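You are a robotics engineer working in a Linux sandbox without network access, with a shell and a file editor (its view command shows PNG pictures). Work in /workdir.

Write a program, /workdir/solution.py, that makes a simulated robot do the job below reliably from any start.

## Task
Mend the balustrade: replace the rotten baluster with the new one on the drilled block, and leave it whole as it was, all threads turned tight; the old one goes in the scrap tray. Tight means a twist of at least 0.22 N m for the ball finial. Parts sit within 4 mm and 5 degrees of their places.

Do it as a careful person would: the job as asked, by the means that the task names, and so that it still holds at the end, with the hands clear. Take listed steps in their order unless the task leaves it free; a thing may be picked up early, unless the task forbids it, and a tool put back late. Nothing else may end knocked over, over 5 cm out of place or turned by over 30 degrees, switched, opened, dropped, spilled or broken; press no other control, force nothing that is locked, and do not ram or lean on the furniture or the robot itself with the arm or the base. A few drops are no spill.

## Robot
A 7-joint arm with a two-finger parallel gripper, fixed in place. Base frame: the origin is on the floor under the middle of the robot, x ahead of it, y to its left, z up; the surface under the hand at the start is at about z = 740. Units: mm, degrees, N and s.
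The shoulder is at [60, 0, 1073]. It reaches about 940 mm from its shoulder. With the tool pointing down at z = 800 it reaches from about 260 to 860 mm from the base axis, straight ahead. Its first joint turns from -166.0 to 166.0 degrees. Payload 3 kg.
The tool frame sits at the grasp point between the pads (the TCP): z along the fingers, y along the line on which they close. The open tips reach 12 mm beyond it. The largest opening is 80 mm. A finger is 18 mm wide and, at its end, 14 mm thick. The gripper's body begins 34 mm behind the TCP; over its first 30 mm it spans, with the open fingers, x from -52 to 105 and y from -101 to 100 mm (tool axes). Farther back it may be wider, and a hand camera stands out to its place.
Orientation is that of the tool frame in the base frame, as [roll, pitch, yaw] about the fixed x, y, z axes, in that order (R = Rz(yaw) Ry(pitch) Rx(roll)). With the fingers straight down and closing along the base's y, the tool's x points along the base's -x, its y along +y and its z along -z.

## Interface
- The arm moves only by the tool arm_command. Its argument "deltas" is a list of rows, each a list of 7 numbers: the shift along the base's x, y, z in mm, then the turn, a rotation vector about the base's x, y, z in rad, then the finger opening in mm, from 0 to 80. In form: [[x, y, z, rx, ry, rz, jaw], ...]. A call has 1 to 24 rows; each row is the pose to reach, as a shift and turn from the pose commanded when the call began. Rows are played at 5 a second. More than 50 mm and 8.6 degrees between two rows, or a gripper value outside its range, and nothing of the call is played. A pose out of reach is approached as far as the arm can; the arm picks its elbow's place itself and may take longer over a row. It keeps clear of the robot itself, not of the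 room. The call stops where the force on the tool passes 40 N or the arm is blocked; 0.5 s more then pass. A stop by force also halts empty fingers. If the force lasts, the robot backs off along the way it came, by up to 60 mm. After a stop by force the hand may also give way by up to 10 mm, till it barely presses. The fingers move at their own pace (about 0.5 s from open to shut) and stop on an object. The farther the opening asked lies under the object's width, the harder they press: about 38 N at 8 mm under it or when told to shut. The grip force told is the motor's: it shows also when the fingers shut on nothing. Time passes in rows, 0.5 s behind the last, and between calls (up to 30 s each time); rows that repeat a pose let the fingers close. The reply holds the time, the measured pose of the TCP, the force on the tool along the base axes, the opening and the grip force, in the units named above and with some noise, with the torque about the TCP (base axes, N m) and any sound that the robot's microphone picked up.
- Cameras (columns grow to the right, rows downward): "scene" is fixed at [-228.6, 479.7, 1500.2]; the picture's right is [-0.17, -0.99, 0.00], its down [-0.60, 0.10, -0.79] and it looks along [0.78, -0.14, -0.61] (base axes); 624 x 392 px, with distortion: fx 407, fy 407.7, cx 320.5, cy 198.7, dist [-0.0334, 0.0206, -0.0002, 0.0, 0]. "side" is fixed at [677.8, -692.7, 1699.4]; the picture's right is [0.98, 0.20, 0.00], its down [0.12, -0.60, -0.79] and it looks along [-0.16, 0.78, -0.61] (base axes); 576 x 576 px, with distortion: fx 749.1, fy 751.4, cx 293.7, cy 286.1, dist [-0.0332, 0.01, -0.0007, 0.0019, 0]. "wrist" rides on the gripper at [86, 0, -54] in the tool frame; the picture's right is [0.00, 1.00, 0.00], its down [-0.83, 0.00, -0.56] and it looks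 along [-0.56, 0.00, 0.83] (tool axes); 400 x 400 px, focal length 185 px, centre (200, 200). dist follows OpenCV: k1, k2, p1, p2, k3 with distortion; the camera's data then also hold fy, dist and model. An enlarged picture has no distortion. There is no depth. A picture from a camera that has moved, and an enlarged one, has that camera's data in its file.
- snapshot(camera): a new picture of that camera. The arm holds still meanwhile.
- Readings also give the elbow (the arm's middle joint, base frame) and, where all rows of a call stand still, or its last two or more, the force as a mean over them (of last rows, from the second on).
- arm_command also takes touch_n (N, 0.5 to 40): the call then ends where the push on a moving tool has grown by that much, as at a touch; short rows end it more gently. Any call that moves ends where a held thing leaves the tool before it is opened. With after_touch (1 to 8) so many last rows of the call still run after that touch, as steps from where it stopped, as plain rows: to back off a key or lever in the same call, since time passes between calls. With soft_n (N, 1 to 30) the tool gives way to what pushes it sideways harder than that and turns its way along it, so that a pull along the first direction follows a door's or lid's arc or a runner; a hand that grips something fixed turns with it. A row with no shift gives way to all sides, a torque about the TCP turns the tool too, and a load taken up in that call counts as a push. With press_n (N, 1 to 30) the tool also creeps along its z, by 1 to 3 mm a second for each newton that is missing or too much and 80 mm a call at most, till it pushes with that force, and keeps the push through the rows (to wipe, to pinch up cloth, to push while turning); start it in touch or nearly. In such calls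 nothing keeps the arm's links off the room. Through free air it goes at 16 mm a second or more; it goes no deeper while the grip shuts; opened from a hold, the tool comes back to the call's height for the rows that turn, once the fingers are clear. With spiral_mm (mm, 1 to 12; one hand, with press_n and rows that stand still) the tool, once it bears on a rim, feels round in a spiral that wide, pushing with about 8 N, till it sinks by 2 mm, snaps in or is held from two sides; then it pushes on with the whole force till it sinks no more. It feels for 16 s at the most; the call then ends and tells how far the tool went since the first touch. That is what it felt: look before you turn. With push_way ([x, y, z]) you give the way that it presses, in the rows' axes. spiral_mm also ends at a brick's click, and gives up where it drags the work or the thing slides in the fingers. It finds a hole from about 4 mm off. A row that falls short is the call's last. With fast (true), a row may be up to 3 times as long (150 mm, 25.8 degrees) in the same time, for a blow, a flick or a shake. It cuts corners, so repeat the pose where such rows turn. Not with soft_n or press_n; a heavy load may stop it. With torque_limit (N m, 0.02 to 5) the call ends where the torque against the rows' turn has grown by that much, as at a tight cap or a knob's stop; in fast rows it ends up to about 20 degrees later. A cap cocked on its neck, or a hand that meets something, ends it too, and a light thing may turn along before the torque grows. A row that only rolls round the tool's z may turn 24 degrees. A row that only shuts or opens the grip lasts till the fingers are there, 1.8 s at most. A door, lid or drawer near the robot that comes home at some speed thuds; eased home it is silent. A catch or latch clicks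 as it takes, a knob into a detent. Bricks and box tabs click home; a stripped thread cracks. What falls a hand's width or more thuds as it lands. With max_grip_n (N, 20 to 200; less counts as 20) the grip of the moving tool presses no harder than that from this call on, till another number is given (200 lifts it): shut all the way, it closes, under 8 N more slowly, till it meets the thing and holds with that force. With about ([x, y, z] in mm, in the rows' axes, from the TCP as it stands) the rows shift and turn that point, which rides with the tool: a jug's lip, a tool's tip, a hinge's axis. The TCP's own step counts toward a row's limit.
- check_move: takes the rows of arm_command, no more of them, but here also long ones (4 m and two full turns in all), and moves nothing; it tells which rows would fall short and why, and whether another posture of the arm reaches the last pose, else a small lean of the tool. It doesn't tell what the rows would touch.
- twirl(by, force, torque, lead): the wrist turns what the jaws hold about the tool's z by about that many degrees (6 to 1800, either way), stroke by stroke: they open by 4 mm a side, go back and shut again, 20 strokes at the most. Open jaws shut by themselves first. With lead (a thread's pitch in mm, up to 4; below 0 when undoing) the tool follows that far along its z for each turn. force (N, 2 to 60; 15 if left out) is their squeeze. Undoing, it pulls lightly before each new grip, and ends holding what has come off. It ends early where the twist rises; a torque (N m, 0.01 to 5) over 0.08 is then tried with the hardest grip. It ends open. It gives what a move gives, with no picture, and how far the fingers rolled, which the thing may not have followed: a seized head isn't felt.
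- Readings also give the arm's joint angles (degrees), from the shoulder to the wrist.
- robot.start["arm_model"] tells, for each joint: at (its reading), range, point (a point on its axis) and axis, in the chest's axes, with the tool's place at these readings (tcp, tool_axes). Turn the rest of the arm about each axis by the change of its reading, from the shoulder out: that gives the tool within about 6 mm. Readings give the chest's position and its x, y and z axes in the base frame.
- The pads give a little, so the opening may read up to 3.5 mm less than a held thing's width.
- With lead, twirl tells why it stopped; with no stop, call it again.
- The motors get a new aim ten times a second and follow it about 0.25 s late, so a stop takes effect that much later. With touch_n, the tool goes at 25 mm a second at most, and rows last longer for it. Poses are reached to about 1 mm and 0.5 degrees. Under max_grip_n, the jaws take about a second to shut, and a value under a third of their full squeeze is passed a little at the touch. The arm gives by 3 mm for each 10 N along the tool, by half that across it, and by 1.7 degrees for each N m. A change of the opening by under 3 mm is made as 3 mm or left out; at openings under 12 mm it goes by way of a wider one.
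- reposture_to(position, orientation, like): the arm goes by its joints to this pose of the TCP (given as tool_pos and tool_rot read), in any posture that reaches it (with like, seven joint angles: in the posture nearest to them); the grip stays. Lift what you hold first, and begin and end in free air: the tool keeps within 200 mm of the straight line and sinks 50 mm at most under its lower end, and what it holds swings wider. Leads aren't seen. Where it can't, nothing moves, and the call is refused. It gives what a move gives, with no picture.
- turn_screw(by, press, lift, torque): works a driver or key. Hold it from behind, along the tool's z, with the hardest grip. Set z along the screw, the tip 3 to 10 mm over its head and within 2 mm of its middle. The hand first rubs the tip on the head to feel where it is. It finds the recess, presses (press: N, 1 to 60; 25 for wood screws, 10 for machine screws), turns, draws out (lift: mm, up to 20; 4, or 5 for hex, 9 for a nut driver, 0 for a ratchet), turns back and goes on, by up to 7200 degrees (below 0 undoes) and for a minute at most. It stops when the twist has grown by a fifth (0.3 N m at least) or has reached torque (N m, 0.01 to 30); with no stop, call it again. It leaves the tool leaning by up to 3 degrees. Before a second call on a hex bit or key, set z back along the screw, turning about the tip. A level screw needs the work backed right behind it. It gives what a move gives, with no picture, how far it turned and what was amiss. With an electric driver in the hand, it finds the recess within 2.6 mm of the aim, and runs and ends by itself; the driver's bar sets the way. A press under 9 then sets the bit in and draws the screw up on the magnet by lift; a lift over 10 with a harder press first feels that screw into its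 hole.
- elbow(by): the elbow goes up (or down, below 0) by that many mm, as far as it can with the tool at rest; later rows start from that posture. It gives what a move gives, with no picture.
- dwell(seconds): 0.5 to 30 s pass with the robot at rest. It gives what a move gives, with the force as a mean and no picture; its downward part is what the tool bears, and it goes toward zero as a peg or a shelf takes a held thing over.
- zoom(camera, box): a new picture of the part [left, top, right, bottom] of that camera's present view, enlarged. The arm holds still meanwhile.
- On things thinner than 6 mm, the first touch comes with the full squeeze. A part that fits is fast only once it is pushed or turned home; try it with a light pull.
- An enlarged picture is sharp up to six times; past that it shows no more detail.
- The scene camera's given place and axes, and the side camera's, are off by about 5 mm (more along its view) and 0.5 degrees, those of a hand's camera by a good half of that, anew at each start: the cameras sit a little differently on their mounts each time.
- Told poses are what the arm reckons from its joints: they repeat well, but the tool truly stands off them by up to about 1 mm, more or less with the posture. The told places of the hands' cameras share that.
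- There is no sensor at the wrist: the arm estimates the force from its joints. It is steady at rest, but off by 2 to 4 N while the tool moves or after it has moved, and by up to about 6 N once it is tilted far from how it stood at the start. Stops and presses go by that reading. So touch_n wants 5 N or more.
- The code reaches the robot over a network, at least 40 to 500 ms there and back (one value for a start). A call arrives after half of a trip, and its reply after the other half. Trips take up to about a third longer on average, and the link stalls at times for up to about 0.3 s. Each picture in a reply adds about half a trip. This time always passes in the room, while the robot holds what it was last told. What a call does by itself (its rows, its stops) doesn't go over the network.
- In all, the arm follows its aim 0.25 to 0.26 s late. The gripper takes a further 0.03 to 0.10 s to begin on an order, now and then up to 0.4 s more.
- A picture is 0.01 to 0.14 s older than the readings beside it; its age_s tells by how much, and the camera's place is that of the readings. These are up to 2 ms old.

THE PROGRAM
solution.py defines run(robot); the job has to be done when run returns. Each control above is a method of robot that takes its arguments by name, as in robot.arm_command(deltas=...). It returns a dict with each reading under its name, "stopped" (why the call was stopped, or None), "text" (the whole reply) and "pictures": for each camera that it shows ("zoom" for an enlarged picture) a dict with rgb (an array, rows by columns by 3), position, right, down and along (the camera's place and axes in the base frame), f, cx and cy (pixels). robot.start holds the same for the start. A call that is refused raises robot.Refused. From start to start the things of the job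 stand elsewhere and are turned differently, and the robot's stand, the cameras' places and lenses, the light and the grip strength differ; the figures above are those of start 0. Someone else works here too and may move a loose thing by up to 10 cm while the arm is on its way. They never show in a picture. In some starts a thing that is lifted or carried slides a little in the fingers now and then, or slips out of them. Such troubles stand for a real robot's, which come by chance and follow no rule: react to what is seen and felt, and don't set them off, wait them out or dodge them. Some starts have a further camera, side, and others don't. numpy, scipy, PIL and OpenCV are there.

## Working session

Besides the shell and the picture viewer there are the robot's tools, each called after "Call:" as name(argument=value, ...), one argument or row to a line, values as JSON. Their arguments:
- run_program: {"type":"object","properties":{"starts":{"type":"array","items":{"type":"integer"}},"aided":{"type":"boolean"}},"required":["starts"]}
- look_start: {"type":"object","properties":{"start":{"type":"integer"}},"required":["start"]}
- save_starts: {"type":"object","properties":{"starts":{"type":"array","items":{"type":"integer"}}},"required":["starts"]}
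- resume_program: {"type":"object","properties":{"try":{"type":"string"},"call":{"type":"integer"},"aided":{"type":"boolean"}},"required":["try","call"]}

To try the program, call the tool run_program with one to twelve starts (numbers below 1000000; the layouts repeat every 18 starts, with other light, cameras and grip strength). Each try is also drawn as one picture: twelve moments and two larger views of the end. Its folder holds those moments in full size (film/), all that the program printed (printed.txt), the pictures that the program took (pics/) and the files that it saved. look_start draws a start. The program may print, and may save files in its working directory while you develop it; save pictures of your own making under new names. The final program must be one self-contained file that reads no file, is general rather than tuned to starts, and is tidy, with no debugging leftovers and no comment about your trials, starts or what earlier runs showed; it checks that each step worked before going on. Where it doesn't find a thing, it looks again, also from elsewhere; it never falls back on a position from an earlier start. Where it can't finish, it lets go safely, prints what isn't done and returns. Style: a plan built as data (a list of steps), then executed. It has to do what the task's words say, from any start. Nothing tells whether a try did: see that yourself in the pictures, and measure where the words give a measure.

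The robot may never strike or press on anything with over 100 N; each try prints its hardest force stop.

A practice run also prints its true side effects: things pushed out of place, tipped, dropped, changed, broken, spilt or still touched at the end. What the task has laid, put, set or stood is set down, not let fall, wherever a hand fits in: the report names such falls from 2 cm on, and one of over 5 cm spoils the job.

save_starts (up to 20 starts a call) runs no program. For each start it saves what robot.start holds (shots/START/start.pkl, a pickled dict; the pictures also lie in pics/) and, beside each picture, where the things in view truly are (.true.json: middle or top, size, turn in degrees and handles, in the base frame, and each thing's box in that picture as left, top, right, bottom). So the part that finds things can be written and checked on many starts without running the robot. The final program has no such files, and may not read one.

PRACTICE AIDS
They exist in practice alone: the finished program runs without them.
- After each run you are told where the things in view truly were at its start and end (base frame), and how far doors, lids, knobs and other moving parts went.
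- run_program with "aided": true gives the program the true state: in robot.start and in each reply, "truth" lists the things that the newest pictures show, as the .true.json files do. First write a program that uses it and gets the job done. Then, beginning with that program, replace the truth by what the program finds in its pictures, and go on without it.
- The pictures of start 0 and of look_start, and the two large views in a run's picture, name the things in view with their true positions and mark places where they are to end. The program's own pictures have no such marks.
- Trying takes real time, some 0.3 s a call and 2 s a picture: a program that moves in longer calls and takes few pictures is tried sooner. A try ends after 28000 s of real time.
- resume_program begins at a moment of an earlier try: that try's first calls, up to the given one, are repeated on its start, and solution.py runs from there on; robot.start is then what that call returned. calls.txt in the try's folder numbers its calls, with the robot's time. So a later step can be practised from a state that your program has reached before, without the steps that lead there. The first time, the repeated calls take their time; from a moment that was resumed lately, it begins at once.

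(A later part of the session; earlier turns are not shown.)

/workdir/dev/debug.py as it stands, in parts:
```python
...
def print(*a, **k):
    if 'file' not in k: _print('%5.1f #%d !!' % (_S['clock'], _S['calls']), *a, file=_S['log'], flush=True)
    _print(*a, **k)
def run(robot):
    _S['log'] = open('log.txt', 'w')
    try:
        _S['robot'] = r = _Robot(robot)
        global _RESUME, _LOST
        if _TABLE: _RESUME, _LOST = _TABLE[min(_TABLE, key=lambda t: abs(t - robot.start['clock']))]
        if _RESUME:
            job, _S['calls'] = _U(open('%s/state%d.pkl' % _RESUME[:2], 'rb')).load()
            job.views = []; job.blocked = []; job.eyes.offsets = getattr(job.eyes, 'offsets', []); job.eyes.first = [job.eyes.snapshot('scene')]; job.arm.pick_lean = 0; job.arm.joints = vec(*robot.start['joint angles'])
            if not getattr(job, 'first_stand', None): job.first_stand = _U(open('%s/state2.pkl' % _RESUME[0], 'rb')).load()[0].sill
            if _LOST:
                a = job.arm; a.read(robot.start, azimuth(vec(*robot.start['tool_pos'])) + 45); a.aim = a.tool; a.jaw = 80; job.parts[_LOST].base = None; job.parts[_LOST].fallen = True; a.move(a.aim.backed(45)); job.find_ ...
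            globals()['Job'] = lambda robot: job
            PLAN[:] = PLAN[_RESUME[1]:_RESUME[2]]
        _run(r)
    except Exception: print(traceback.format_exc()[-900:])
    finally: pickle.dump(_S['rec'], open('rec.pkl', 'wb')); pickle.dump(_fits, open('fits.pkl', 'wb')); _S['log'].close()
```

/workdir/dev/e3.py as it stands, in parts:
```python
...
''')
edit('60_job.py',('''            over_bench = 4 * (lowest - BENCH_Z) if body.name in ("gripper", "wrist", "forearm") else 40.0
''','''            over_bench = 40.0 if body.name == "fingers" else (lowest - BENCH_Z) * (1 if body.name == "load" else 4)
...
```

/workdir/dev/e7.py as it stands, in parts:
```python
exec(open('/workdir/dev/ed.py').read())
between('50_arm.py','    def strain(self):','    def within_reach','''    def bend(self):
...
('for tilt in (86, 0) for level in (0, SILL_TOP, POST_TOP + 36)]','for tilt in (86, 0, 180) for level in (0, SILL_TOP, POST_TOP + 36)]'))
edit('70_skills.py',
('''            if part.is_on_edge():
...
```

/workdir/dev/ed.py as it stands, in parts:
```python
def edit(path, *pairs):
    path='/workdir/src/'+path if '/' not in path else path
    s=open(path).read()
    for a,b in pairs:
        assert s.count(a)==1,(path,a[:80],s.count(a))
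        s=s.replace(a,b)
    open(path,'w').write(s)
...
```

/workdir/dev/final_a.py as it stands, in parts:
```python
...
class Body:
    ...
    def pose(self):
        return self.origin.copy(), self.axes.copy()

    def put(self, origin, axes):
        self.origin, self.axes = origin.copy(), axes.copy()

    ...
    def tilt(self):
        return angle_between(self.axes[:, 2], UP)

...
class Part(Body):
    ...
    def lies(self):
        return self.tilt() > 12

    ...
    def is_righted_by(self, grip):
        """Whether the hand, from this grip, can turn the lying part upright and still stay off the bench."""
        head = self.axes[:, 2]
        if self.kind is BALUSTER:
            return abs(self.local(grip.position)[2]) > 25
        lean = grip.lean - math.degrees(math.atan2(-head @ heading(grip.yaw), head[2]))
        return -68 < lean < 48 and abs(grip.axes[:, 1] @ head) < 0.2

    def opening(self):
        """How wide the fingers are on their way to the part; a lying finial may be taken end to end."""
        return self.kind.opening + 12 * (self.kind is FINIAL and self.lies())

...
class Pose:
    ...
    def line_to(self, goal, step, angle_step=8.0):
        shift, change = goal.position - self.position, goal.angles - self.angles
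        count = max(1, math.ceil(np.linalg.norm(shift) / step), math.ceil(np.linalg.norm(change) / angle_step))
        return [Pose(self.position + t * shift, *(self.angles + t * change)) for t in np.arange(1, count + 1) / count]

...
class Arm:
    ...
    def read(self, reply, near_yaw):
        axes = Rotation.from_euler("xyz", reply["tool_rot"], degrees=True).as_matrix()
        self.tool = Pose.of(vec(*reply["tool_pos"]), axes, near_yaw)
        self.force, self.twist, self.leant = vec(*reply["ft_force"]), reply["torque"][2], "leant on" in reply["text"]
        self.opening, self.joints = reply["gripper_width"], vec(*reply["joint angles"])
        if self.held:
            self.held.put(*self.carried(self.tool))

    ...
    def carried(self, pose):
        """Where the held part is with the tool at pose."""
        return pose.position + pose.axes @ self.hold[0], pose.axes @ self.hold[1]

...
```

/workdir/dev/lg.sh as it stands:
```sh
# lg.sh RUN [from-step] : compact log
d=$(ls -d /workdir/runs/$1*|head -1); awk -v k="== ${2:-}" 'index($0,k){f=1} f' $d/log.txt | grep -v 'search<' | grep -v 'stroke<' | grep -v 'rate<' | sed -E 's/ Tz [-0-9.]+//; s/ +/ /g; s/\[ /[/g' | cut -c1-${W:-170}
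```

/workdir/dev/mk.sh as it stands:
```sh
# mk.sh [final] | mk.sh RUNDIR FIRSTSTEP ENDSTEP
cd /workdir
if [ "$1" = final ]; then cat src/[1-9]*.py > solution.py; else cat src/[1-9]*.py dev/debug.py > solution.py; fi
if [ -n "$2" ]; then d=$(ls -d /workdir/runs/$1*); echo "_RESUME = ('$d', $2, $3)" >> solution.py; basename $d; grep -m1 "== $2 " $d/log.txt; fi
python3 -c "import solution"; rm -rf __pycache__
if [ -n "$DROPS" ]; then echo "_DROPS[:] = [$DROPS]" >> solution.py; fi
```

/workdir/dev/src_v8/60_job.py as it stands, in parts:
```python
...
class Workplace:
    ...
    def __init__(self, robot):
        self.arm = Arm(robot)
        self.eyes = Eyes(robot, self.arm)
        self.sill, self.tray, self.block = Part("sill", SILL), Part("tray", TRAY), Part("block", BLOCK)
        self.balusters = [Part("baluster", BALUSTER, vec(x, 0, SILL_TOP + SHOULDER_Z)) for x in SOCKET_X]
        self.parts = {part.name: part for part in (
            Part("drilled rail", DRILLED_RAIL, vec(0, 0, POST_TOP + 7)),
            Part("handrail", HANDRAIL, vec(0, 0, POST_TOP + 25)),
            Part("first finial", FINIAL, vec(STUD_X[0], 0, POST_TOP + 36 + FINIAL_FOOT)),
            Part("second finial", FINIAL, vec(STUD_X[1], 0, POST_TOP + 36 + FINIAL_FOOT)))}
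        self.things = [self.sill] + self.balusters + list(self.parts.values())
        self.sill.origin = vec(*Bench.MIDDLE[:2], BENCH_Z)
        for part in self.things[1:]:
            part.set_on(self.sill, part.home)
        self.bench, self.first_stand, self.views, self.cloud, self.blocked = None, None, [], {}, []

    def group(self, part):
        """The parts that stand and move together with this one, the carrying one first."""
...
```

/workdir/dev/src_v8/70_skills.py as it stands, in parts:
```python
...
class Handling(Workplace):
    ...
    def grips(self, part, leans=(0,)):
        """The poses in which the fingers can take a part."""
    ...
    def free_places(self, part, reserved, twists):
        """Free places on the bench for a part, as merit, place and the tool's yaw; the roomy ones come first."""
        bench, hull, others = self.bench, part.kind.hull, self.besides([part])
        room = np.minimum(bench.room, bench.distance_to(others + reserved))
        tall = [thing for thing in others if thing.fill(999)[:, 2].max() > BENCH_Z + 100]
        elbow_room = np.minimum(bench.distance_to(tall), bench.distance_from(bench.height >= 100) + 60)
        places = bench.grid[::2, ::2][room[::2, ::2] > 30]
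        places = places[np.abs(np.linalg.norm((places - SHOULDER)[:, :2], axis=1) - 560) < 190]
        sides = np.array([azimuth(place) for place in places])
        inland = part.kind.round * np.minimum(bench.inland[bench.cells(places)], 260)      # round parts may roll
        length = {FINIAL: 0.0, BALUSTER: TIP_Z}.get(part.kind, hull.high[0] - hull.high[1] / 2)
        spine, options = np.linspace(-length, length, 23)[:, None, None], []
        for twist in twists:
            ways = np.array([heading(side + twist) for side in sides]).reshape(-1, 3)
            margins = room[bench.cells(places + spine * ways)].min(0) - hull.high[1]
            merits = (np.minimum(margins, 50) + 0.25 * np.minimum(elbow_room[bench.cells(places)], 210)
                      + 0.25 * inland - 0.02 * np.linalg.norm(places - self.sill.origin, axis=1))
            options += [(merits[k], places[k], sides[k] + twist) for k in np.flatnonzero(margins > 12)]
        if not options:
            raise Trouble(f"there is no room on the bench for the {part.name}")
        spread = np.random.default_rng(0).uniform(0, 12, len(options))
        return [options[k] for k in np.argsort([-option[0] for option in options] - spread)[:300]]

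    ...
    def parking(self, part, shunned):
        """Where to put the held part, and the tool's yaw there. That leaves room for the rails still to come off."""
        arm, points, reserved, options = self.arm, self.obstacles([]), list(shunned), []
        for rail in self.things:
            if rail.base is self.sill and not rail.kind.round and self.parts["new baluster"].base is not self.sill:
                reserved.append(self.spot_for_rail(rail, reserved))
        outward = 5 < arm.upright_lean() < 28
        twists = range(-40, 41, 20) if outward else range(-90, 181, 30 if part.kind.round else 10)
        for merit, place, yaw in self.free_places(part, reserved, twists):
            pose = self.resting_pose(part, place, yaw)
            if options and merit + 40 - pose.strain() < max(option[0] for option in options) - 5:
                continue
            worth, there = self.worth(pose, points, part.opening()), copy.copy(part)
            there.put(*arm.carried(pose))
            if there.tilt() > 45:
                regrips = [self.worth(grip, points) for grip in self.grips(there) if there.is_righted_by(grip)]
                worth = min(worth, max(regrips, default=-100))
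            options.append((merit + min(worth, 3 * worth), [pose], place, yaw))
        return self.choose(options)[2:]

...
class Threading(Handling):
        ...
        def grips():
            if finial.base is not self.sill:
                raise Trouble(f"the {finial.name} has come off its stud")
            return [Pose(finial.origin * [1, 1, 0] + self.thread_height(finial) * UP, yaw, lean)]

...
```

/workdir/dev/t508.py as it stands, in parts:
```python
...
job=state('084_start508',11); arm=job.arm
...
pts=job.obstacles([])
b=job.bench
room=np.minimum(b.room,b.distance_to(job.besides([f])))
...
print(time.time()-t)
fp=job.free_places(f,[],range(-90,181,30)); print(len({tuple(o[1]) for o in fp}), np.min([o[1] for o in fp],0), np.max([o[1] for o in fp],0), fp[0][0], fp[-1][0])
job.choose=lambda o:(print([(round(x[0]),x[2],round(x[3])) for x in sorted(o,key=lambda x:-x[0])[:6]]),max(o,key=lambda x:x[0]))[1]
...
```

```bash
cd /workdir; cat dev/ed.py; python3 - <<'E'
exec(open('/workdir/dev/ed.py').read())
edit('70_skills.py',
("        spread = np.random.default_rng(0).uniform(0, 12, len(options))\n",
 "        spread = self.random.uniform(0, 70 if part.lies() else 12, len(options))    # few places suit a lying part\n"),
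("""            worth, there = self.worth(pose, points, part.opening()), copy.copy(part)
            there.put(*arm.carried(pose))
            if there.tilt() > 45:
                regrips = [self.worth(grip, points) for grip in self.grips(there) if there.is_righted_by(grip)]
                worth = min(worth, max(regrips, default=-100))
            options.append((merit + min(worth, 3 * worth), [pose], place, yaw))
""",
"""            worth, poses, there = self.worth(pose, points, part.opening()), [pose], copy.copy(part)
            there.put(*arm.carried(pose))
            if there.tilt() > 45:       # there has to be room for a grip that rights it
                room, grip = max(((self.worth(grip, points, there.opening()), grip) for grip in self.grips(there)
                                  if there.is_righted_by(grip)), key=lambda pair: pair[0], default=(-100, pose))
                worth, poses = min(worth, room - 12), poses + pose.line_to(grip, 100, 60)
            options.append((merit + min(worth, 3 * worth), poses, place, yaw))
"""))
edit('60_job.py',
("        self.bench, self.first_stand, self.views, self.cloud, self.blocked = None, None, [], {}, []\n",
 "        self.bench, self.first_stand, self.views, self.cloud, self.blocked = None, None, [], {}, []\n        self.random = np.random.default_rng(0)\n"))
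s=open('dev/debug.py').read()
s=s.replace("job.views = []; job.blocked = [];","job.views = []; job.blocked = []; job.random = np.random.default_rng(0);")
open('dev/debug.py','w').write(s)
E
awk 'length>120{print FILENAME": "FNR}' src/*.py; sh dev/mk.sh
python3 - <<'E'
s=open('/workdir/dev/t508.py').read()
a=s.index("b=job.bench"); b=s.index("fp=job.free")
open('/workdir/dev/t508b.py','w').write(s[:a]+"job.random=np.random.default_rng(0)\n"+s[b:s.index("im=np")]+"job.parking(f,[]);job.parking(f,[])\n")
E
cat dev/util.py | head -5; time python3 dev/t508b.py
```

```text
def edit(path, *pairs):
    path='/workdir/src/'+path if '/' not in path else path
    s=open(path).read()
    for a,b in pairs:
        assert s.count(a)==1,(path,a[:80],s.count(a))
        s=s.replace(a,b)
    open(path,'w').write(s)
def between(path,start,end,new):
    path='/workdir/src/'+path
    s=open(path).read(); assert s.count(start)==1,(start,s.count(start)); i=s.index(start); j=s.index(end,i+1) if end else len(s)
    open(path,'w').write(s[:i]+new+s[j:])
import glob,pickle,sys,json
src=''.join(open(f).read() for f in sorted(glob.glob('/workdir/src/[1-9]*.py')))
exec(compile(src,'solution','exec'))
np.set_printoptions(precision=2,suppress=True,linewidth=200)
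def mkview(d,cam): return View(d['pic'],cam,[hand_in_view(d['p'],d['R'],d['w'])] if d['camera']=='wrist' else [])
159 [ 340.   -630.    739.76] [780.    50.   739.76] 141.6390181877363 127.27538367592649
[(149, array([ 420.  , -450.  ,  739.76]), -141), (137, array([ 380.  , -590.  ,  739.76]), 88), (136, array([ 440.  , -550.  ,  739.76]), -145), (135, array([ 360.  , -590.  ,  739.76]), 87), (135, array([ 380.  , -610.  ,  739.76]), 58), (135, array([ 380.  , -530.  ,  739.76]), 121)]
[(147, array([ 400.  , -450.  ,  739.76]), -113), (147, array([ 400.  , -530.  ,  739.76]), -147), (146, array([ 380.  , -430.  ,  739.76]), -113), (145, array([ 340.  , -490.  ,  739.76]), -120), (141, array([ 400.  , -570.  ,  739.76]), 121), (141, array([ 360.  , -590.  ,  739.76]), 57)]
[(147, array([ 380.  , -450.  ,  739.76]), -115), (147, array([ 380.  , -450.  ,  739.76]), -145), (147, array([ 400.  , -510.  ,  739.76]), -146), (147, array([ 360.  , -470.  ,  739.76]), -147), (146, array([ 340.  , -450.  ,  739.76]), -88), (146, array([ 440.  , -450.  ,  739.76]), -140)]
real	0m36.909s
user	0m36.015s
sys	0m1.092s
```

```bash
cd /workdir; sh dev/mk.sh 084 11 16; echo "_LOST='second finial'" >> solution.py; tail -2 solution.py
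```

```text
084_start508
585.7 #300 == 11 screw the second finial tight
_RESUME = ('/workdir/runs/084_start508', 11, 16)
_LOST='second finial'
```

Call:
resume_program(
  try="083_start508",
  call=379,
)

```text
start 508: the program ran to its end; ended at 1327 s after 323 calls; force stops 1, the hardest at 40 N; side effects: none; picture: runs/085_start508/film.png
truly, at the start (base frame, mm): balustrade sill middle [582.0, -368.0, 846.0], turned -81.0 degrees; baluster middle [570.0, -288.0, 841.0], turned -81.0 degrees; baluster middle [380.0, -298.0, 829.0], turned -53.0 degrees; baluster middle [586.0, -395.0, 841.0], turned -81.0 degrees; baluster middle [594.0, -448.0, 841.0], turned -81.0 degrees; drilled rail middle [582.0, -368.0, 913.0], turned -81.0 degrees; handrail middle [582.0, -368.0, 931.0], turned -81.0 degrees; ball finial middle [562.0, -235.0, 965.0], turned -81.0 degrees; ball finial middle [602.0, -502.0, 965.0], turned -81.0 degrees; rotten baluster middle [578.0, -342.0, 841.0], turned -81.0 degrees; scrap tray top [458.0, 150.0, 744.0], turned -90.0 degrees; scrap tray middle [458.0, 150.0, 755.0], turned -90.0 degrees
truly, at the end (base frame, mm): balustrade sill middle [582.0, -369.0, 846.0], turned -81.0 degrees; baluster middle [570.0, -289.0, 841.0], turned -81.0 degrees; baluster middle [578.0, -343.0, 841.0], turned 58.0 degrees; baluster middle [586.0, -396.0, 841.0], turned -81.0 degrees; baluster middle [594.0, -449.0, 841.0], turned -81.0 degrees; drilled rail middle [583.0, -369.0, 913.0], turned -81.0 degrees; handrail middle [582.0, -369.0, 931.0], turned -81.0 degrees; ball finial middle [561.0, -235.0, 965.0], turned -99.0 degrees; ball finial middle [602.0, -502.0, 965.0], turned 33.0 degrees; rotten baluster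 middle [464.0, 152.0, 757.0], turned -90.0 degrees; scrap tray top [458.0, 150.0, 744.0], turned -90.0 degrees; drilled block middle [380.0, -298.0, 752.0], turned -53.0 degrees
The second finial is tight; it held 0.37 N m.
The first finial is tight; it held 0.77 N m.
The balustrade is mended.
```

```bash
cd /workdir; grep -c FORCE runs/085_start508/log.txt; sh dev/lg.sh 085 | grep -E "choose|!!|==|check " | head -20; python3 - <<'E'
import glob, json, numpy as np, cv2
d='runs/083_start508/'
fs=sorted(glob.glob(d+'pics/*.png'))
L=[l.split() for l in open(d+'calls.txt')]
P=[l for l in L if l[3] in('zoom','snapshot')]
fs=fs[len(fs)-len(P):]
print(' '.join('%s:%s:%s'%(l[0],l[1],l[3][:4]) for l in L if 570<float(l[1])<693))
sel=[(p,f) for p,f in zip(P,fs) if 520<float(p[1])<693]
ims=[]
for p,f in sel[-24:]:
    im=cv2.resize(cv2.imread(f),(200,200),interpolation=cv2.INTER_AREA)
    cv2.putText(im,'#%s'%(p[0]),(2,14),0,0.5,(0,255,255),1); ims.append(im)
while len(ims)%8: ims.append(ims[0]*0)
cv2.imwrite('dev/m.png',np.vstack([np.hstack(ims[i:i+8]) for i in range(0,len(ims),8)]))
E
```

```text
0
782.3 #314 == 11 screw the second finial tight
782.3 #315 check nd (1 is at the shoulder); short by 1.0 mm and 44.0 degrees; another posture of the arm reaches the last pose)
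782.3 #316 choose reach_for 15 [110.4 12. 0. ]
799.9 #325 check nd (1 is at the shoulder); short by 7.0 mm and 66.0 degrees; another posture of the arm reaches the last pose)
799.9 #326 check nd (1 is at the shoulder); short by 8.0 mm and 75.0 degrees; another posture of the arm reaches the last pose)
799.9 #327 choose parking 147 [-57.5 12. 0. ]
858.0 #347 choose reach_for 72 [96.4 24. 0. ]
873.7 #356 check nd (1 is at the shoulder); short by 2.0 mm and 77.0 degrees; another posture of the arm reaches the last pose)
873.7 #357 check nd (1 is at the shoulder); short by 2.0 mm and 79.0 degrees; another posture of the arm reaches the last pose)
873.7 #358 check nd (1 is at the shoulder); short by 3.0 mm and 89.0 degrees; another posture of the arm reaches the last pose)
873.7 #359 check d (1 is at the shoulder); short by 11.0 mm and 73.0 degrees; another posture of the arm reaches the last pose)
873.7 #360 check nd (1 is at the shoulder); short by 4.0 mm and 34.0 degrees; another posture of the arm reaches the last pose)
873.7 #361 check d (1 is at the shoulder); short by 13.0 mm and 90.0 degrees; another posture of the arm reaches the last pose)
873.7 #361 choose parking 156 [-140. -56. 0.1]
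927.8 #382 check nd (1 is at the shoulder); short by 3.0 mm and 49.0 degrees; another posture of the arm reaches the last pose)
927.8 #383 check nd (1 is at the shoulder); short by 4.0 mm and 42.0 degrees; another posture of the arm reaches the last pose)
927.8 #384 check nd (1 is at the shoulder); short by 4.0 mm and 51.0 degrees; another posture of the arm reaches the last pose)
927.8 #385 check nd (1 is at the shoulder); short by 2.0 mm and 55.0 degrees; another posture of the arm reaches the last pose)
927.8 #386 choose reach_for 47 [-90. 0. 0.]
973.9 #409 choose reach_for 11 [164.9 0. 0. ]
298:571.1:arm_ 299:572.7:chec 300:572.8:chec 301:578.4:arm_ 302:582.0:arm_ 303:582.1:zoom 304:583.1:arm_ 305:585.9:arm_ 306:585.9:zoom 307:586.7:arm_ 308:589.1:arm_ 309:590.7:arm_ 310:593.3:arm_ 311:594.3:arm_ 312:595.6:arm_ 313:598.4:arm_ 314:598.4:snap 315:601.5:arm_ 316:601.6:snap 317:607.8:arm_ 318:607.9:zoom 319:611.1:arm_ 320:611.1:zoom 321:614.3:arm_ 322:614.4:zoom 323:617.7:chec 324:623.3:arm_ 325:624.3:arm_ 326:624.3:zoom 327:625.3:arm_ 328:628.1:arm_ 329:628.1:zoom 330:629.0:arm_ 331:631.9:arm_ 332:633.5:arm_ 333:648.4:chec 334:654.5:arm_ 335:659.7:arm_ 336:659.8:zoom 337:661.1:arm_ 338:664.5:arm_ 339:665.5:arm_ 340:666.9:arm_ 341:672.1:arm_ 342:672.2:snap 343:673.5:arm_ 344:675.2:repo 345:676.5:repo 346:679.5:arm_ 347:679.5:snap 348:685.9:arm_ 349:686.0:zoom 350:689.2:arm_ 351:689.2:zoom 352:692.4:arm_ 353:692.5:zoom
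```

View /workdir/dev/m.png

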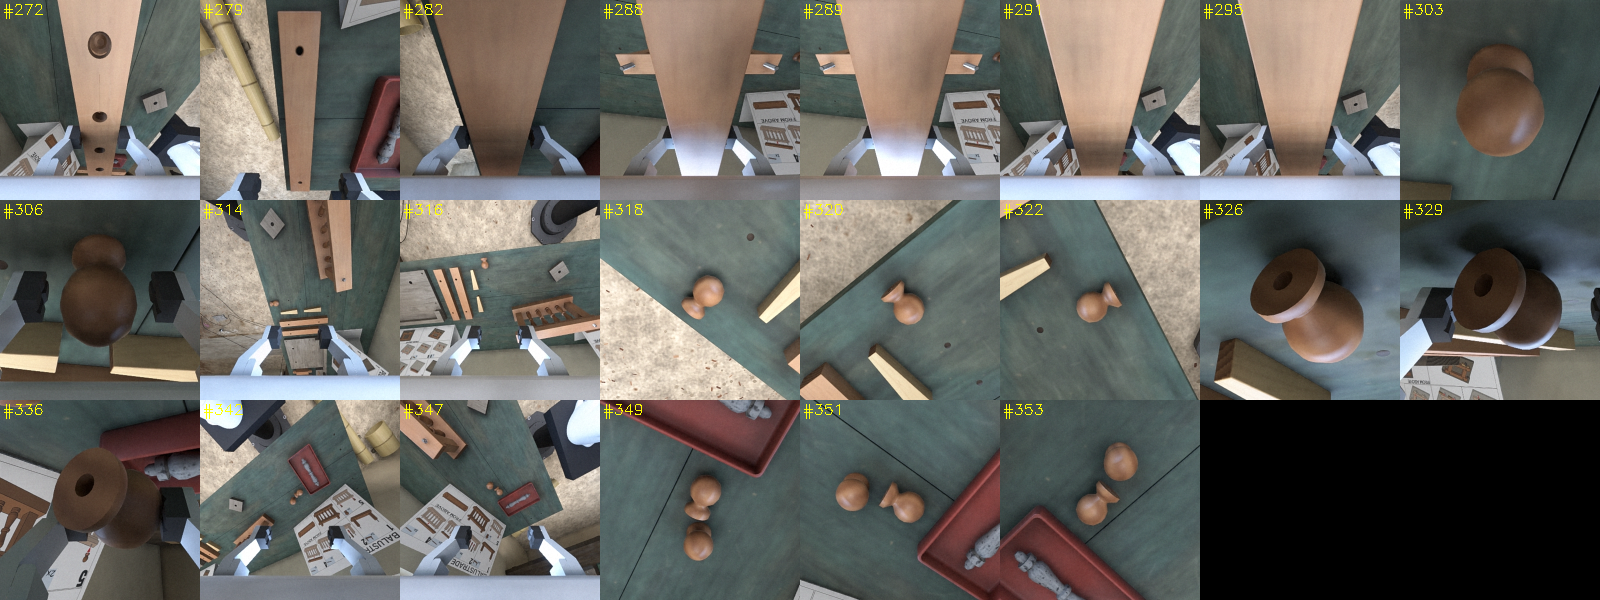

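```bash
cd /workdir; DROPS="'timed', dict(finial=0.25, finial_back=0.6)" sh dev/mk.sh; tail -1 solution.py; cat dev/sum.sh
```

```text
_DROPS[:] = ['timed', dict(finial=0.25, finial_back=0.6)]
# sum.sh RUNPREFIX : step times and troubles
for d in /workdir/runs/$1*; do echo "$(basename $d): $(grep '== ' $d/log.txt | awk '{printf "%s@%d ", $4, $1}')"; grep '!!' $d/log.txt | cut -c1-150 | head -8; done
```

Call:
run_program(
  starts=[513,514,515,516,517,518,519,520,521,522,523,524],
)

```text
start 513: the program ran to its end; ended at 970 s after 505 calls; force stops 0; side effects: none; picture: runs/086_start513/film.png
truly, at the start (base frame, mm): balustrade sill middle [671.0, 356.0, 846.0], turned -54.0 degrees; baluster middle [624.0, 422.0, 841.0], turned -54.0 degrees; baluster middle [409.0, 327.0, 829.0], turned -57.0 degrees; baluster middle [687.0, 335.0, 841.0], turned -54.0 degrees; baluster middle [719.0, 291.0, 841.0], turned -54.0 degrees; drilled rail middle [671.0, 356.0, 913.0], turned -54.0 degrees; handrail middle [671.0, 356.0, 931.0], turned -54.0 degrees; ball finial middle [592.0, 465.0, 965.0], turned -54.0 degrees; ball finial middle [751.0, 248.0, 965.0], turned -54.0 degrees; rotten baluster middle [655.0, 378.0, 841.0], turned -54.0 degrees; scrap tray top [183.0, 748.0, 744.0], turned -45.0 degrees
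truly, at the end (base frame, mm): balustrade sill middle [673.0, 356.0, 846.0], turned -53.0 degrees; baluster middle [624.0, 420.0, 841.0], turned -53.0 degrees; baluster middle [656.0, 378.0, 841.0], turned -3.0 degrees; baluster middle [689.0, 335.0, 841.0], turned -53.0 degrees; baluster middle [722.0, 292.0, 841.0], turned -53.0 degrees; drilled rail middle [673.0, 356.0, 913.0], turned -53.0 degrees; handrail middle [673.0, 356.0, 931.0], turned -53.0 degrees; ball finial middle [767.0, 542.0, 756.0], turned 93.0 degrees; ball finial middle [754.0, 249.0, 965.0], turned -93.0 degrees; rotten baluster middle [177.0, 744.0, 757.0], turned 136.0 degrees; scrap tray top [183.0, 748.0, 744.0], turned -45.0 degrees; drilled block middle [409.0, 327.0, 752.0], turned -57.0 degrees
The second finial is tight; it held 0.67 N m.
screw the first finial tight: dropped first finial at [ 590.  463. 1030.]
screw the first finial tight: the first finial is out of reach
screw the first finial tight: the first finial is out of reach
screw the first finial tight: the first finial is out of reach
Not done: screw the first finial tight; set the balustrade straight; check the balustrade; stand clear

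start 514: the program ran to its end; ended at 1951 s after 948 calls; force stops 0; side effects: none; picture: runs/086_start514/film.png
truly, at the start (base frame, mm): balustrade sill middle [803.0, 238.0, 846.0], turned -71.0 degrees; baluster middle [777.0, 315.0, 841.0], turned -71.0 degrees; baluster middle [595.0, 38.0, 829.0], turned -79.0 degrees; baluster middle [812.0, 212.0, 841.0], turned -71.0 degrees; baluster middle [829.0, 161.0, 841.0], turned -71.0 degrees; drilled rail middle [803.0, 238.0, 913.0], turned -71.0 degrees; handrail middle [803.0, 238.0, 931.0], turned -71.0 degrees; ball finial middle [760.0, 366.0, 965.0], turned -71.0 degrees; ball finial middle [846.0, 110.0, 965.0], turned -71.0 degrees; rotten baluster middle [795.0, 264.0, 841.0], turned -71.0 degrees; scrap tray top [431.0, 332.0, 744.0], turned -176.0 degrees
truly, at the end (base frame, mm): balustrade sill middle [804.0, 238.0, 846.0], turned -71.0 degrees; baluster middle [778.0, 314.0, 841.0], turned -72.0 degrees; baluster middle [795.0, 264.0, 841.0], turned -4.0 degrees; baluster middle [812.0, 212.0, 841.0], turned -72.0 degrees; baluster middle [830.0, 161.0, 841.0], turned -72.0 degrees; drilled rail middle [804.0, 237.0, 913.0], turned -72.0 degrees; handrail middle [804.0, 237.0, 931.0], turned -71.0 degrees; ball finial middle [761.0, 366.0, 965.0], turned -135.0 degrees; ball finial middle [847.0, 110.0, 965.0], turned 29.0 degrees; rotten baluster middle [433.0, 327.0, 757.0], turned 5.0 degrees; scrap tray top [431.0, 332.0, 744.0], turned -176.0 degrees
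unscrew the first finial: dropped first finial at [ 794.   93. 1004.]
unscrew the second finial: dropped second finial at [ 674.  338. 1010.]
screw the second finial tight: dropped second finial at [672. 338. 893.]
The second finial is tight; it held 0.40 N m.
The first finial is tight; it held 0.34 N m.
The balustrade is mended.

start 515: the program ran to its end; ended at 1318 s after 694 calls; force stops 0; side effects: none; picture: runs/086_start515/film.png
truly, at the start (base frame, mm): balustrade sill middle [670.0, -227.0, 846.0], turned -46.0 degrees; baluster middle [614.0, -169.0, 841.0], turned -46.0 degrees; baluster middle [585.0, -516.0, 829.0], turned -61.0 degrees; baluster middle [689.0, -247.0, 841.0], turned -46.0 degrees; baluster middle [726.0, -286.0, 841.0], turned -46.0 degrees; drilled rail middle [670.0, -227.0, 913.0], turned -46.0 degrees; handrail middle [670.0, -227.0, 931.0], turned -46.0 degrees; ball finial middle [577.0, -130.0, 965.0], turned -46.0 degrees; ball finial middle [763.0, -325.0, 965.0], turned -46.0 degrees; rotten baluster middle [651.0, -208.0, 841.0], turned -46.0 degrees; scrap tray top [608.0, 100.0, 744.0], turned -90.0 degrees
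truly, at the end (base frame, mm): balustrade sill middle [671.0, -227.0, 846.0], turned -46.0 degrees; baluster middle [614.0, -169.0, 841.0], turned -46.0 degrees; baluster middle [652.0, -208.0, 841.0], turned -33.0 degrees; baluster middle [689.0, -246.0, 841.0], turned -46.0 degrees; baluster middle [727.0, -285.0, 841.0], turned -46.0 degrees; drilled rail middle [670.0, -227.0, 913.0], turned -46.0 degrees; handrail middle [671.0, -227.0, 931.0], turned -46.0 degrees; ball finial middle [577.0, -130.0, 965.0], turned -174.0 degrees; ball finial middle [764.0, -324.0, 965.0], turned 97.0 degrees; rotten baluster middle [613.0, 102.0, 757.0], turned 92.0 degrees; scrap tray top [608.0, 100.0, 744.0], turned -90.0 degrees
unscrew the first finial: dropped first finial at [ 700. -386. 1010.]
lift the handrail off: the handrail slipped out
screw the second finial tight: dropped second finial at [760. -10. 889.]
The second finial is tight; it held 0.69 N m.
screw the first finial tight: dropped first finial at [ 669. -398.  804.]
The first finial is tight; it held 0.39 N m.
The balustrade is mended.

start 516: the program ran to its end; ended at 1304 s after 653 calls; force stops 0; side effects: none; picture: runs/086_start516/film.png
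truly, at the start (base frame, mm): balustrade sill middle [516.0, 411.0, 846.0], turned -75.0 degrees; baluster middle [495.0, 490.0, 841.0], turned -75.0 degrees; baluster middle [721.0, 227.0, 829.0], turned -67.0 degrees; baluster middle [523.0, 385.0, 841.0], turned -75.0 degrees; baluster middle [537.0, 333.0, 841.0], turned -75.0 degrees; drilled rail middle [516.0, 411.0, 913.0], turned -75.0 degrees; handrail middle [516.0, 411.0, 931.0], turned -75.0 degrees; ball finial middle [481.0, 542.0, 965.0], turned -75.0 degrees; ball finial middle [551.0, 281.0, 965.0], turned -75.0 degrees; rotten baluster middle [509.0, 437.0, 841.0], turned -75.0 degrees; scrap tray top [288.0, 571.0, 744.0], turned -45.0 degrees
truly, at the end (base frame, mm): balustrade sill middle [515.0, 412.0, 846.0], turned -75.0 degrees; baluster middle [494.0, 490.0, 841.0], turned -75.0 degrees; baluster middle [508.0, 438.0, 841.0], turned -11.0 degrees; baluster middle [522.0, 386.0, 841.0], turned -75.0 degrees; baluster middle [536.0, 334.0, 841.0], turned -75.0 degrees; drilled rail middle [516.0, 412.0, 913.0], turned -75.0 degrees; handrail middle [515.0, 412.0, 931.0], turned -75.0 degrees; ball finial middle [480.0, 542.0, 965.0], turned -2.0 degrees; ball finial middle [550.0, 281.0, 965.0], turned 90.0 degrees; rotten baluster middle [283.0, 569.0, 757.0], turned 135.0 degrees; scrap tray top [289.0, 572.0, 744.0], turned -45.0 degrees
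The second finial is tight; it held 0.68 N m.
screw the first finial tight: dropped first finial at [801.  70. 818.]
screw the first finial tight: the first finial slipped out
screw the first finial tight: the first finial slipped out
The first finial is tight; it held 0.39 N m.
The balustrade is mended.

start 517: the program ran to its end; ended at 1692 s after 879 calls; force stops 0; side effects: none; picture: runs/086_start517/film.png
truly, at the start (base frame, mm): balustrade sill middle [814.0, 150.0, 846.0], turned -118.0 degrees; baluster middle [852.0, 221.0, 841.0], turned -118.0 degrees; baluster middle [596.0, 176.0, 829.0], turned -55.0 degrees; baluster middle [801.0, 126.0, 841.0], turned -118.0 degrees; baluster middle [775.0, 78.0, 841.0], turned -118.0 degrees; drilled rail middle [814.0, 150.0, 913.0], turned -118.0 degrees; handrail middle [814.0, 150.0, 931.0], turned -118.0 degrees; ball finial middle [877.0, 269.0, 965.0], turned -118.0 degrees; ball finial middle [750.0, 31.0, 965.0], turned -118.0 degrees; rotten baluster middle [826.0, 173.0, 841.0], turned -118.0 degrees; scrap tray top [450.0, 303.0, 744.0], turned 127.0 degrees; scrap tray middle [450.0, 303.0, 755.0], turned 127.0 degrees
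truly, at the end (base frame, mm): balustrade sill middle [814.0, 150.0, 846.0], turned -118.0 degrees; baluster middle [852.0, 221.0, 841.0], turned -118.0 degrees; baluster middle [826.0, 174.0, 841.0], turned -41.0 degrees; baluster middle [801.0, 126.0, 841.0], turned -118.0 degrees; baluster middle [776.0, 78.0, 841.0], turned -118.0 degrees; drilled rail middle [813.0, 150.0, 913.0], turned -118.0 degrees; handrail middle [814.0, 150.0, 931.0], turned -118.0 degrees; ball finial middle [877.0, 269.0, 965.0], turned 168.0 degrees; ball finial middle [751.0, 31.0, 965.0], turned 18.0 degrees; rotten baluster middle [454.0, 309.0, 757.0], turned -52.0 degrees; scrap tray top [450.0, 303.0, 744.0], turned 127.0 degrees
unscrew the first finial: the first finial slipped out
screw the second finial tight: dropped second finial at [679. 269. 819.]
screw the second finial tight: the arm was stopped (the pose was not reached)
The second finial is tight; it held 0.44 N m.
The first finial is tight; it held 0.49 N m.
The balustrade is mended.

start 518: the program ran to its end; ended at 1107 s after 603 calls; force stops 0; side effects: none; picture: runs/086_start518/film.png
truly, at the start (base frame, mm): balustrade sill middle [536.0, 243.0, 846.0], turned 4.0 degrees; baluster middle [456.0, 237.0, 841.0], turned 4.0 degrees; baluster middle [675.0, -28.0, 829.0], turned -70.0 degrees; baluster middle [563.0, 245.0, 841.0], turned 4.0 degrees; baluster middle [617.0, 249.0, 841.0], turned 4.0 degrees; drilled rail middle [536.0, 243.0, 913.0], turned 4.0 degrees; handrail middle [536.0, 243.0, 931.0], turned 4.0 degrees; ball finial middle [402.0, 233.0, 965.0], turned 4.0 degrees; ball finial middle [671.0, 253.0, 965.0], turned 4.0 degrees; rotten baluster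 middle [510.0, 241.0, 841.0], turned 4.0 degrees; scrap tray top [324.0, 465.0, 744.0], turned -45.0 degrees; scrap tray middle [324.0, 465.0, 755.0], turned -45.0 degrees
truly, at the end (base frame, mm): balustrade sill middle [536.0, 243.0, 846.0], turned 4.0 degrees; baluster middle [456.0, 237.0, 841.0], turned 4.0 degrees; baluster middle [510.0, 241.0, 841.0], turned 87.0 degrees; baluster middle [563.0, 244.0, 841.0], turned 4.0 degrees; baluster middle [617.0, 248.0, 841.0], turned 4.0 degrees; drilled rail middle [537.0, 243.0, 913.0], turned 4.0 degrees; handrail middle [537.0, 243.0, 931.0], turned 4.0 degrees; ball finial middle [402.0, 233.0, 965.0], turned 151.0 degrees; ball finial middle [671.0, 252.0, 965.0], turned -92.0 degrees; rotten baluster middle [317.0, 462.0, 757.0], turned -42.0 degrees; scrap tray top [324.0, 465.0, 744.0], turned -45.0 degrees
unscrew the second finial: dropped second finial at [672. 234. 997.]
screw the second finial tight: dropped second finial at [736. 152. 953.]
The second finial is tight; it held 0.54 N m.
The first finial is tight; it held 0.54 N m.
The balustrade is mended.

start 519: the program ran to its end; ended at 1252 s after 573 calls; force stops 0; side effects: grille finial on the floor; picture: runs/086_start519/film.png
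truly, at the start (base frame, mm): balustrade sill middle [220.0, -452.0, 846.0], turned -85.0 degrees; baluster middle [213.0, -371.0, 841.0], turned -85.0 degrees; baluster middle [109.0, -619.0, 829.0], turned -143.0 degrees; baluster middle [223.0, -478.0, 841.0], turned -85.0 degrees; baluster middle [227.0, -532.0, 841.0], turned -85.0 degrees; drilled rail middle [220.0, -452.0, 913.0], turned -85.0 degrees; handrail middle [220.0, -452.0, 931.0], turned -85.0 degrees; ball finial middle [209.0, -317.0, 965.0], turned -85.0 degrees; ball finial middle [232.0, -586.0, 965.0], turned -85.0 degrees; rotten baluster middle [218.0, -425.0, 841.0], turned -85.0 degrees; scrap tray top [395.0, -253.0, 744.0], turned -135.0 degrees
truly, at the end (base frame, mm): balustrade sill middle [220.0, -452.0, 846.0], turned -85.0 degrees; baluster middle [214.0, -372.0, 841.0], turned -85.0 degrees; baluster middle [218.0, -426.0, 841.0], turned -163.0 degrees; baluster middle [222.0, -479.0, 841.0], turned -86.0 degrees; baluster middle [227.0, -533.0, 841.0], turned -86.0 degrees; drilled rail middle [221.0, -453.0, 913.0], turned -86.0 degrees; handrail middle [220.0, -452.0, 931.0], turned -85.0 degrees; ball finial middle [-203.0, 560.0, 16.0], turned -139.0 degrees; ball finial middle [41.0, -731.0, 763.0], turned -110.0 degrees; rotten baluster middle [401.0, -257.0, 757.0], turned 45.0 degrees; scrap tray top [395.0, -253.0, 744.0], turned -135.0 degrees
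unscrew the second finial: dropped second finial at [ 299. -311. 1008.]
lift the drilled rail off: the drilled rail slipped out
screw the second finial tight: dropped second finial at [ 300. -340.  961.]
screw the second finial tight: the second finial is not to be found
screw the second finial tight: the second finial is not to be found
screw the second finial tight: the second finial is not to be found
Not done: screw the second finial tight; screw the first finial tight; set the balustrade straight; check the balustrade; stand clear

start 520: the program ran to its end; ended at 1363 s after 608 calls; force stops 0; side effects: none; picture: runs/086_start520/film.png
truly, at the start (base frame, mm): balustrade sill middle [587.0, 379.0, 846.0], turned -105.0 degrees; baluster middle [608.0, 458.0, 841.0], turned -105.0 degrees; baluster middle [751.0, 48.0, 829.0], turned -62.0 degrees; baluster middle [580.0, 353.0, 841.0], turned -105.0 degrees; baluster middle [566.0, 301.0, 841.0], turned -105.0 degrees; drilled rail middle [587.0, 379.0, 913.0], turned -105.0 degrees; handrail middle [587.0, 379.0, 931.0], turned -105.0 degrees; ball finial middle [622.0, 510.0, 965.0], turned -105.0 degrees; ball finial middle [552.0, 249.0, 965.0], turned -105.0 degrees; rotten baluster middle [594.0, 405.0, 841.0], turned -105.0 degrees; scrap tray top [395.0, 536.0, 744.0], turned -45.0 degrees
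truly, at the end (base frame, mm): balustrade sill middle [587.0, 382.0, 846.0], turned -105.0 degrees; baluster middle [608.0, 460.0, 841.0], turned -105.0 degrees; baluster middle [594.0, 408.0, 841.0], turned -21.0 degrees; baluster middle [580.0, 356.0, 841.0], turned -105.0 degrees; baluster middle [566.0, 303.0, 841.0], turned -105.0 degrees; drilled rail middle [586.0, 382.0, 913.0], turned -105.0 degrees; handrail middle [586.0, 383.0, 931.0], turned -105.0 degrees; ball finial middle [622.0, 512.0, 965.0], turned 106.0 degrees; ball finial middle [552.0, 251.0, 965.0], turned -122.0 degrees; rotten baluster middle [394.0, 536.0, 757.0], turned -43.0 degrees; scrap tray top [396.0, 538.0, 744.0], turned -45.0 degrees
screw the second finial tight: dropped second finial at [ 519.  414. 1003.]
The second finial is tight; it held 0.33 N m.
The first finial is tight; it held 0.37 N m.
The balustrade is mended.

start 521: the program ran to its end; ended at 1163 s after 603 calls; force stops 0; side effects: none; picture: runs/086_start521/film.png
truly, at the start (base frame, mm): balustrade sill middle [491.0, 188.0, 846.0], turned -47.0 degrees; baluster middle [435.0, 248.0, 841.0], turned -47.0 degrees; baluster middle [747.0, 67.0, 829.0], turned -26.0 degrees; baluster middle [509.0, 169.0, 841.0], turned -47.0 degrees; baluster middle [546.0, 129.0, 841.0], turned -47.0 degrees; drilled rail middle [491.0, 188.0, 913.0], turned -47.0 degrees; handrail middle [491.0, 188.0, 931.0], turned -47.0 degrees; ball finial middle [398.0, 287.0, 965.0], turned -47.0 degrees; ball finial middle [583.0, 90.0, 965.0], turned -47.0 degrees; rotten baluster middle [472.0, 208.0, 841.0], turned -47.0 degrees; scrap tray top [289.0, 430.0, 744.0], turned -45.0 degrees
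truly, at the end (base frame, mm): balustrade sill middle [490.0, 189.0, 846.0], turned -47.0 degrees; baluster middle [434.0, 248.0, 841.0], turned -47.0 degrees; baluster middle [472.0, 208.0, 841.0], turned 51.0 degrees; baluster middle [509.0, 170.0, 841.0], turned -47.0 degrees; baluster middle [546.0, 131.0, 841.0], turned -47.0 degrees; drilled rail middle [490.0, 190.0, 913.0], turned -46.0 degrees; handrail middle [491.0, 189.0, 931.0], turned -47.0 degrees; ball finial middle [397.0, 287.0, 965.0], turned 134.0 degrees; ball finial middle [583.0, 91.0, 965.0], turned 146.0 degrees; rotten baluster middle [282.0, 435.0, 757.0], turned -43.0 degrees; scrap tray top [290.0, 431.0, 744.0], turned -45.0 degrees
unscrew the first finial: dropped first finial at [ 649.  152. 1007.]
The second finial is tight; it held 0.47 N m.
screw the first finial tight: dropped first finial at [679. 130. 930.]
The first finial is tight; it held 0.76 N m.
The balustrade is mended.

start 522: the program ran to its end; ended at 1260 s after 636 calls; force stops 0; side effects: none; picture: runs/086_start522/film.png
truly, at the start (base frame, mm): balustrade sill middle [675.0, 327.0, 846.0], turned -48.0 degrees; baluster middle [621.0, 387.0, 841.0], turned -48.0 degrees; baluster middle [727.0, 102.0, 829.0], turned -20.0 degrees; baluster middle [694.0, 307.0, 841.0], turned -48.0 degrees; baluster middle [730.0, 267.0, 841.0], turned -48.0 degrees; drilled rail middle [675.0, 327.0, 913.0], turned -48.0 degrees; handrail middle [675.0, 327.0, 931.0], turned -48.0 degrees; ball finial middle [585.0, 427.0, 965.0], turned -48.0 degrees; ball finial middle [766.0, 227.0, 965.0], turned -48.0 degrees; rotten baluster middle [657.0, 347.0, 841.0], turned -48.0 degrees;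 scrap tray top [324.0, 536.0, 744.0], turned -45.0 degrees
truly, at the end (base frame, mm): balustrade sill middle [675.0, 328.0, 846.0], turned -48.0 degrees; baluster middle [621.0, 388.0, 841.0], turned -48.0 degrees; baluster middle [658.0, 348.0, 841.0], turned -56.0 degrees; baluster middle [694.0, 308.0, 841.0], turned -48.0 degrees; baluster middle [730.0, 268.0, 841.0], turned -48.0 degrees; drilled rail middle [676.0, 328.0, 913.0], turned -48.0 degrees; handrail middle [676.0, 328.0, 931.0], turned -48.0 degrees; ball finial middle [585.0, 428.0, 965.0], turned 85.0 degrees; ball finial middle [766.0, 228.0, 965.0], turned 126.0 degrees; rotten baluster middle [324.0, 535.0, 757.0], turned -45.0 degrees; scrap tray top [325.0, 537.0, 744.0], turned -45.0 degrees
unscrew the first finial: dropped first finial at [593. 286. 978.]
screw the second finial tight: dropped second finial at [380. 391. 818.]
The second finial is tight; it held 0.36 N m.
screw the first finial tight: dropped first finial at [565. 262. 809.]
The first finial is tight; it held 0.65 N m.
The balustrade is mended.

start 523: the program ran to its end; ended at 744 s after 507 calls; force stops 0; side effects: none; picture: runs/086_start523/film.png
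truly, at the start (base frame, mm): balustrade sill middle [782.0, 310.0, 846.0], turned -61.0 degrees; baluster middle [743.0, 381.0, 841.0], turned -61.0 degrees; baluster middle [522.0, 147.0, 829.0], turned -54.0 degrees; baluster middle [796.0, 286.0, 841.0], turned -61.0 degrees; baluster middle [822.0, 239.0, 841.0], turned -61.0 degrees; drilled rail middle [782.0, 310.0, 913.0], turned -61.0 degrees; handrail middle [782.0, 310.0, 931.0], turned -61.0 degrees; ball finial middle [716.0, 428.0, 965.0], turned -61.0 degrees; ball finial middle [849.0, 192.0, 965.0], turned -61.0 degrees; rotten baluster middle [769.0, 333.0, 841.0], turned -61.0 degrees; scrap tray top [452.0, 442.0, 744.0], turned -26.0 degrees; drilled block middle [522.0, 147.0, 752.0], turned -54.0 degrees
truly, at the end (base frame, mm): balustrade sill middle [852.0, 430.0, 846.0], turned -3.0 degrees; baluster middle [771.0, 435.0, 841.0], turned -6.0 degrees; baluster middle [522.0, 147.0, 829.0], turned -54.0 degrees; baluster middle [879.0, 429.0, 841.0], turned -9.0 degrees; baluster middle [933.0, 426.0, 841.0], turned -2.0 degrees; drilled rail middle [852.0, 430.0, 913.0], turned -3.0 degrees; handrail middle [852.0, 430.0, 931.0], turned -3.0 degrees; ball finial middle [718.0, 438.0, 965.0], turned -33.0 degrees; ball finial middle [575.0, 397.0, 763.0], turned -174.0 degrees; rotten baluster middle [825.0, 432.0, 841.0], turned -9.0 degrees; scrap tray top [452.0, 442.0, 744.0], turned -26.0 degrees
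unscrew the first finial: dropped first finial at [575. 396. 891.]
unscrew the second finial: the arm was stopped (the pose was not reached)
unscrew the second finial: the second finial does not come loose
unscrew the second finial: the second finial does not turn
unscrew the second finial: the second finial does not turn
Not done: unscrew the second finial; lift the handrail off; lift the drilled rail off; find the rotten baluster; lay the rotten baluster in the tray; put the new baluster in; put the drilled rail back; put the handrail back; screw the second finial tight; screw the first finial tight; set the balustrade straight; check the balustrade; stand clear

start 524: the program ran to its end; ended at 1308 s after 686 calls; force stops 1, the hardest at 40 N; side effects: none; picture: runs/086_start524/film.png
truly, at the start (base frame, mm): balustrade sill middle [727.0, 185.0, 846.0], turned -24.0 degrees; baluster middle [653.0, 217.0, 841.0], turned -24.0 degrees; baluster middle [599.0, 42.0, 829.0], turned -67.0 degrees; baluster middle [752.0, 174.0, 841.0], turned -24.0 degrees; baluster middle [802.0, 152.0, 841.0], turned -24.0 degrees; drilled rail middle [727.0, 185.0, 913.0], turned -24.0 degrees; handrail middle [727.0, 185.0, 931.0], turned -24.0 degrees; ball finial middle [604.0, 239.0, 965.0], turned -24.0 degrees; ball finial middle [851.0, 131.0, 965.0], turned -24.0 degrees; rotten baluster middle [703.0, 195.0, 841.0], turned -24.0 degrees; scrap tray top [359.0, 430.0, 744.0], turned -45.0 degrees
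truly, at the end (base frame, mm): balustrade sill middle [727.0, 185.0, 846.0], turned -24.0 degrees; baluster middle [653.0, 217.0, 841.0], turned -24.0 degrees; baluster middle [702.0, 195.0, 841.0], turned 54.0 degrees; baluster middle [752.0, 174.0, 841.0], turned -24.0 degrees; baluster middle [801.0, 152.0, 841.0], turned -24.0 degrees; drilled rail middle [728.0, 184.0, 913.0], turned -24.0 degrees; handrail middle [727.0, 184.0, 931.0], turned -24.0 degrees; ball finial middle [603.0, 239.0, 965.0], turned 180.0 degrees; ball finial middle [850.0, 130.0, 965.0], turned -125.0 degrees; rotten baluster middle [361.0, 434.0, 757.0], turned -45.0 degrees; scrap tray top [359.0, 430.0, 744.0], turned -45.0 degrees
lift the handrail off: the handrail slipped out
screw the second finial tight: dropped second finial at [479. 371. 818.]
The second finial is tight; it held 0.54 N m.
The first finial is tight; it held 0.53 N m.
The balustrade is mended.
```

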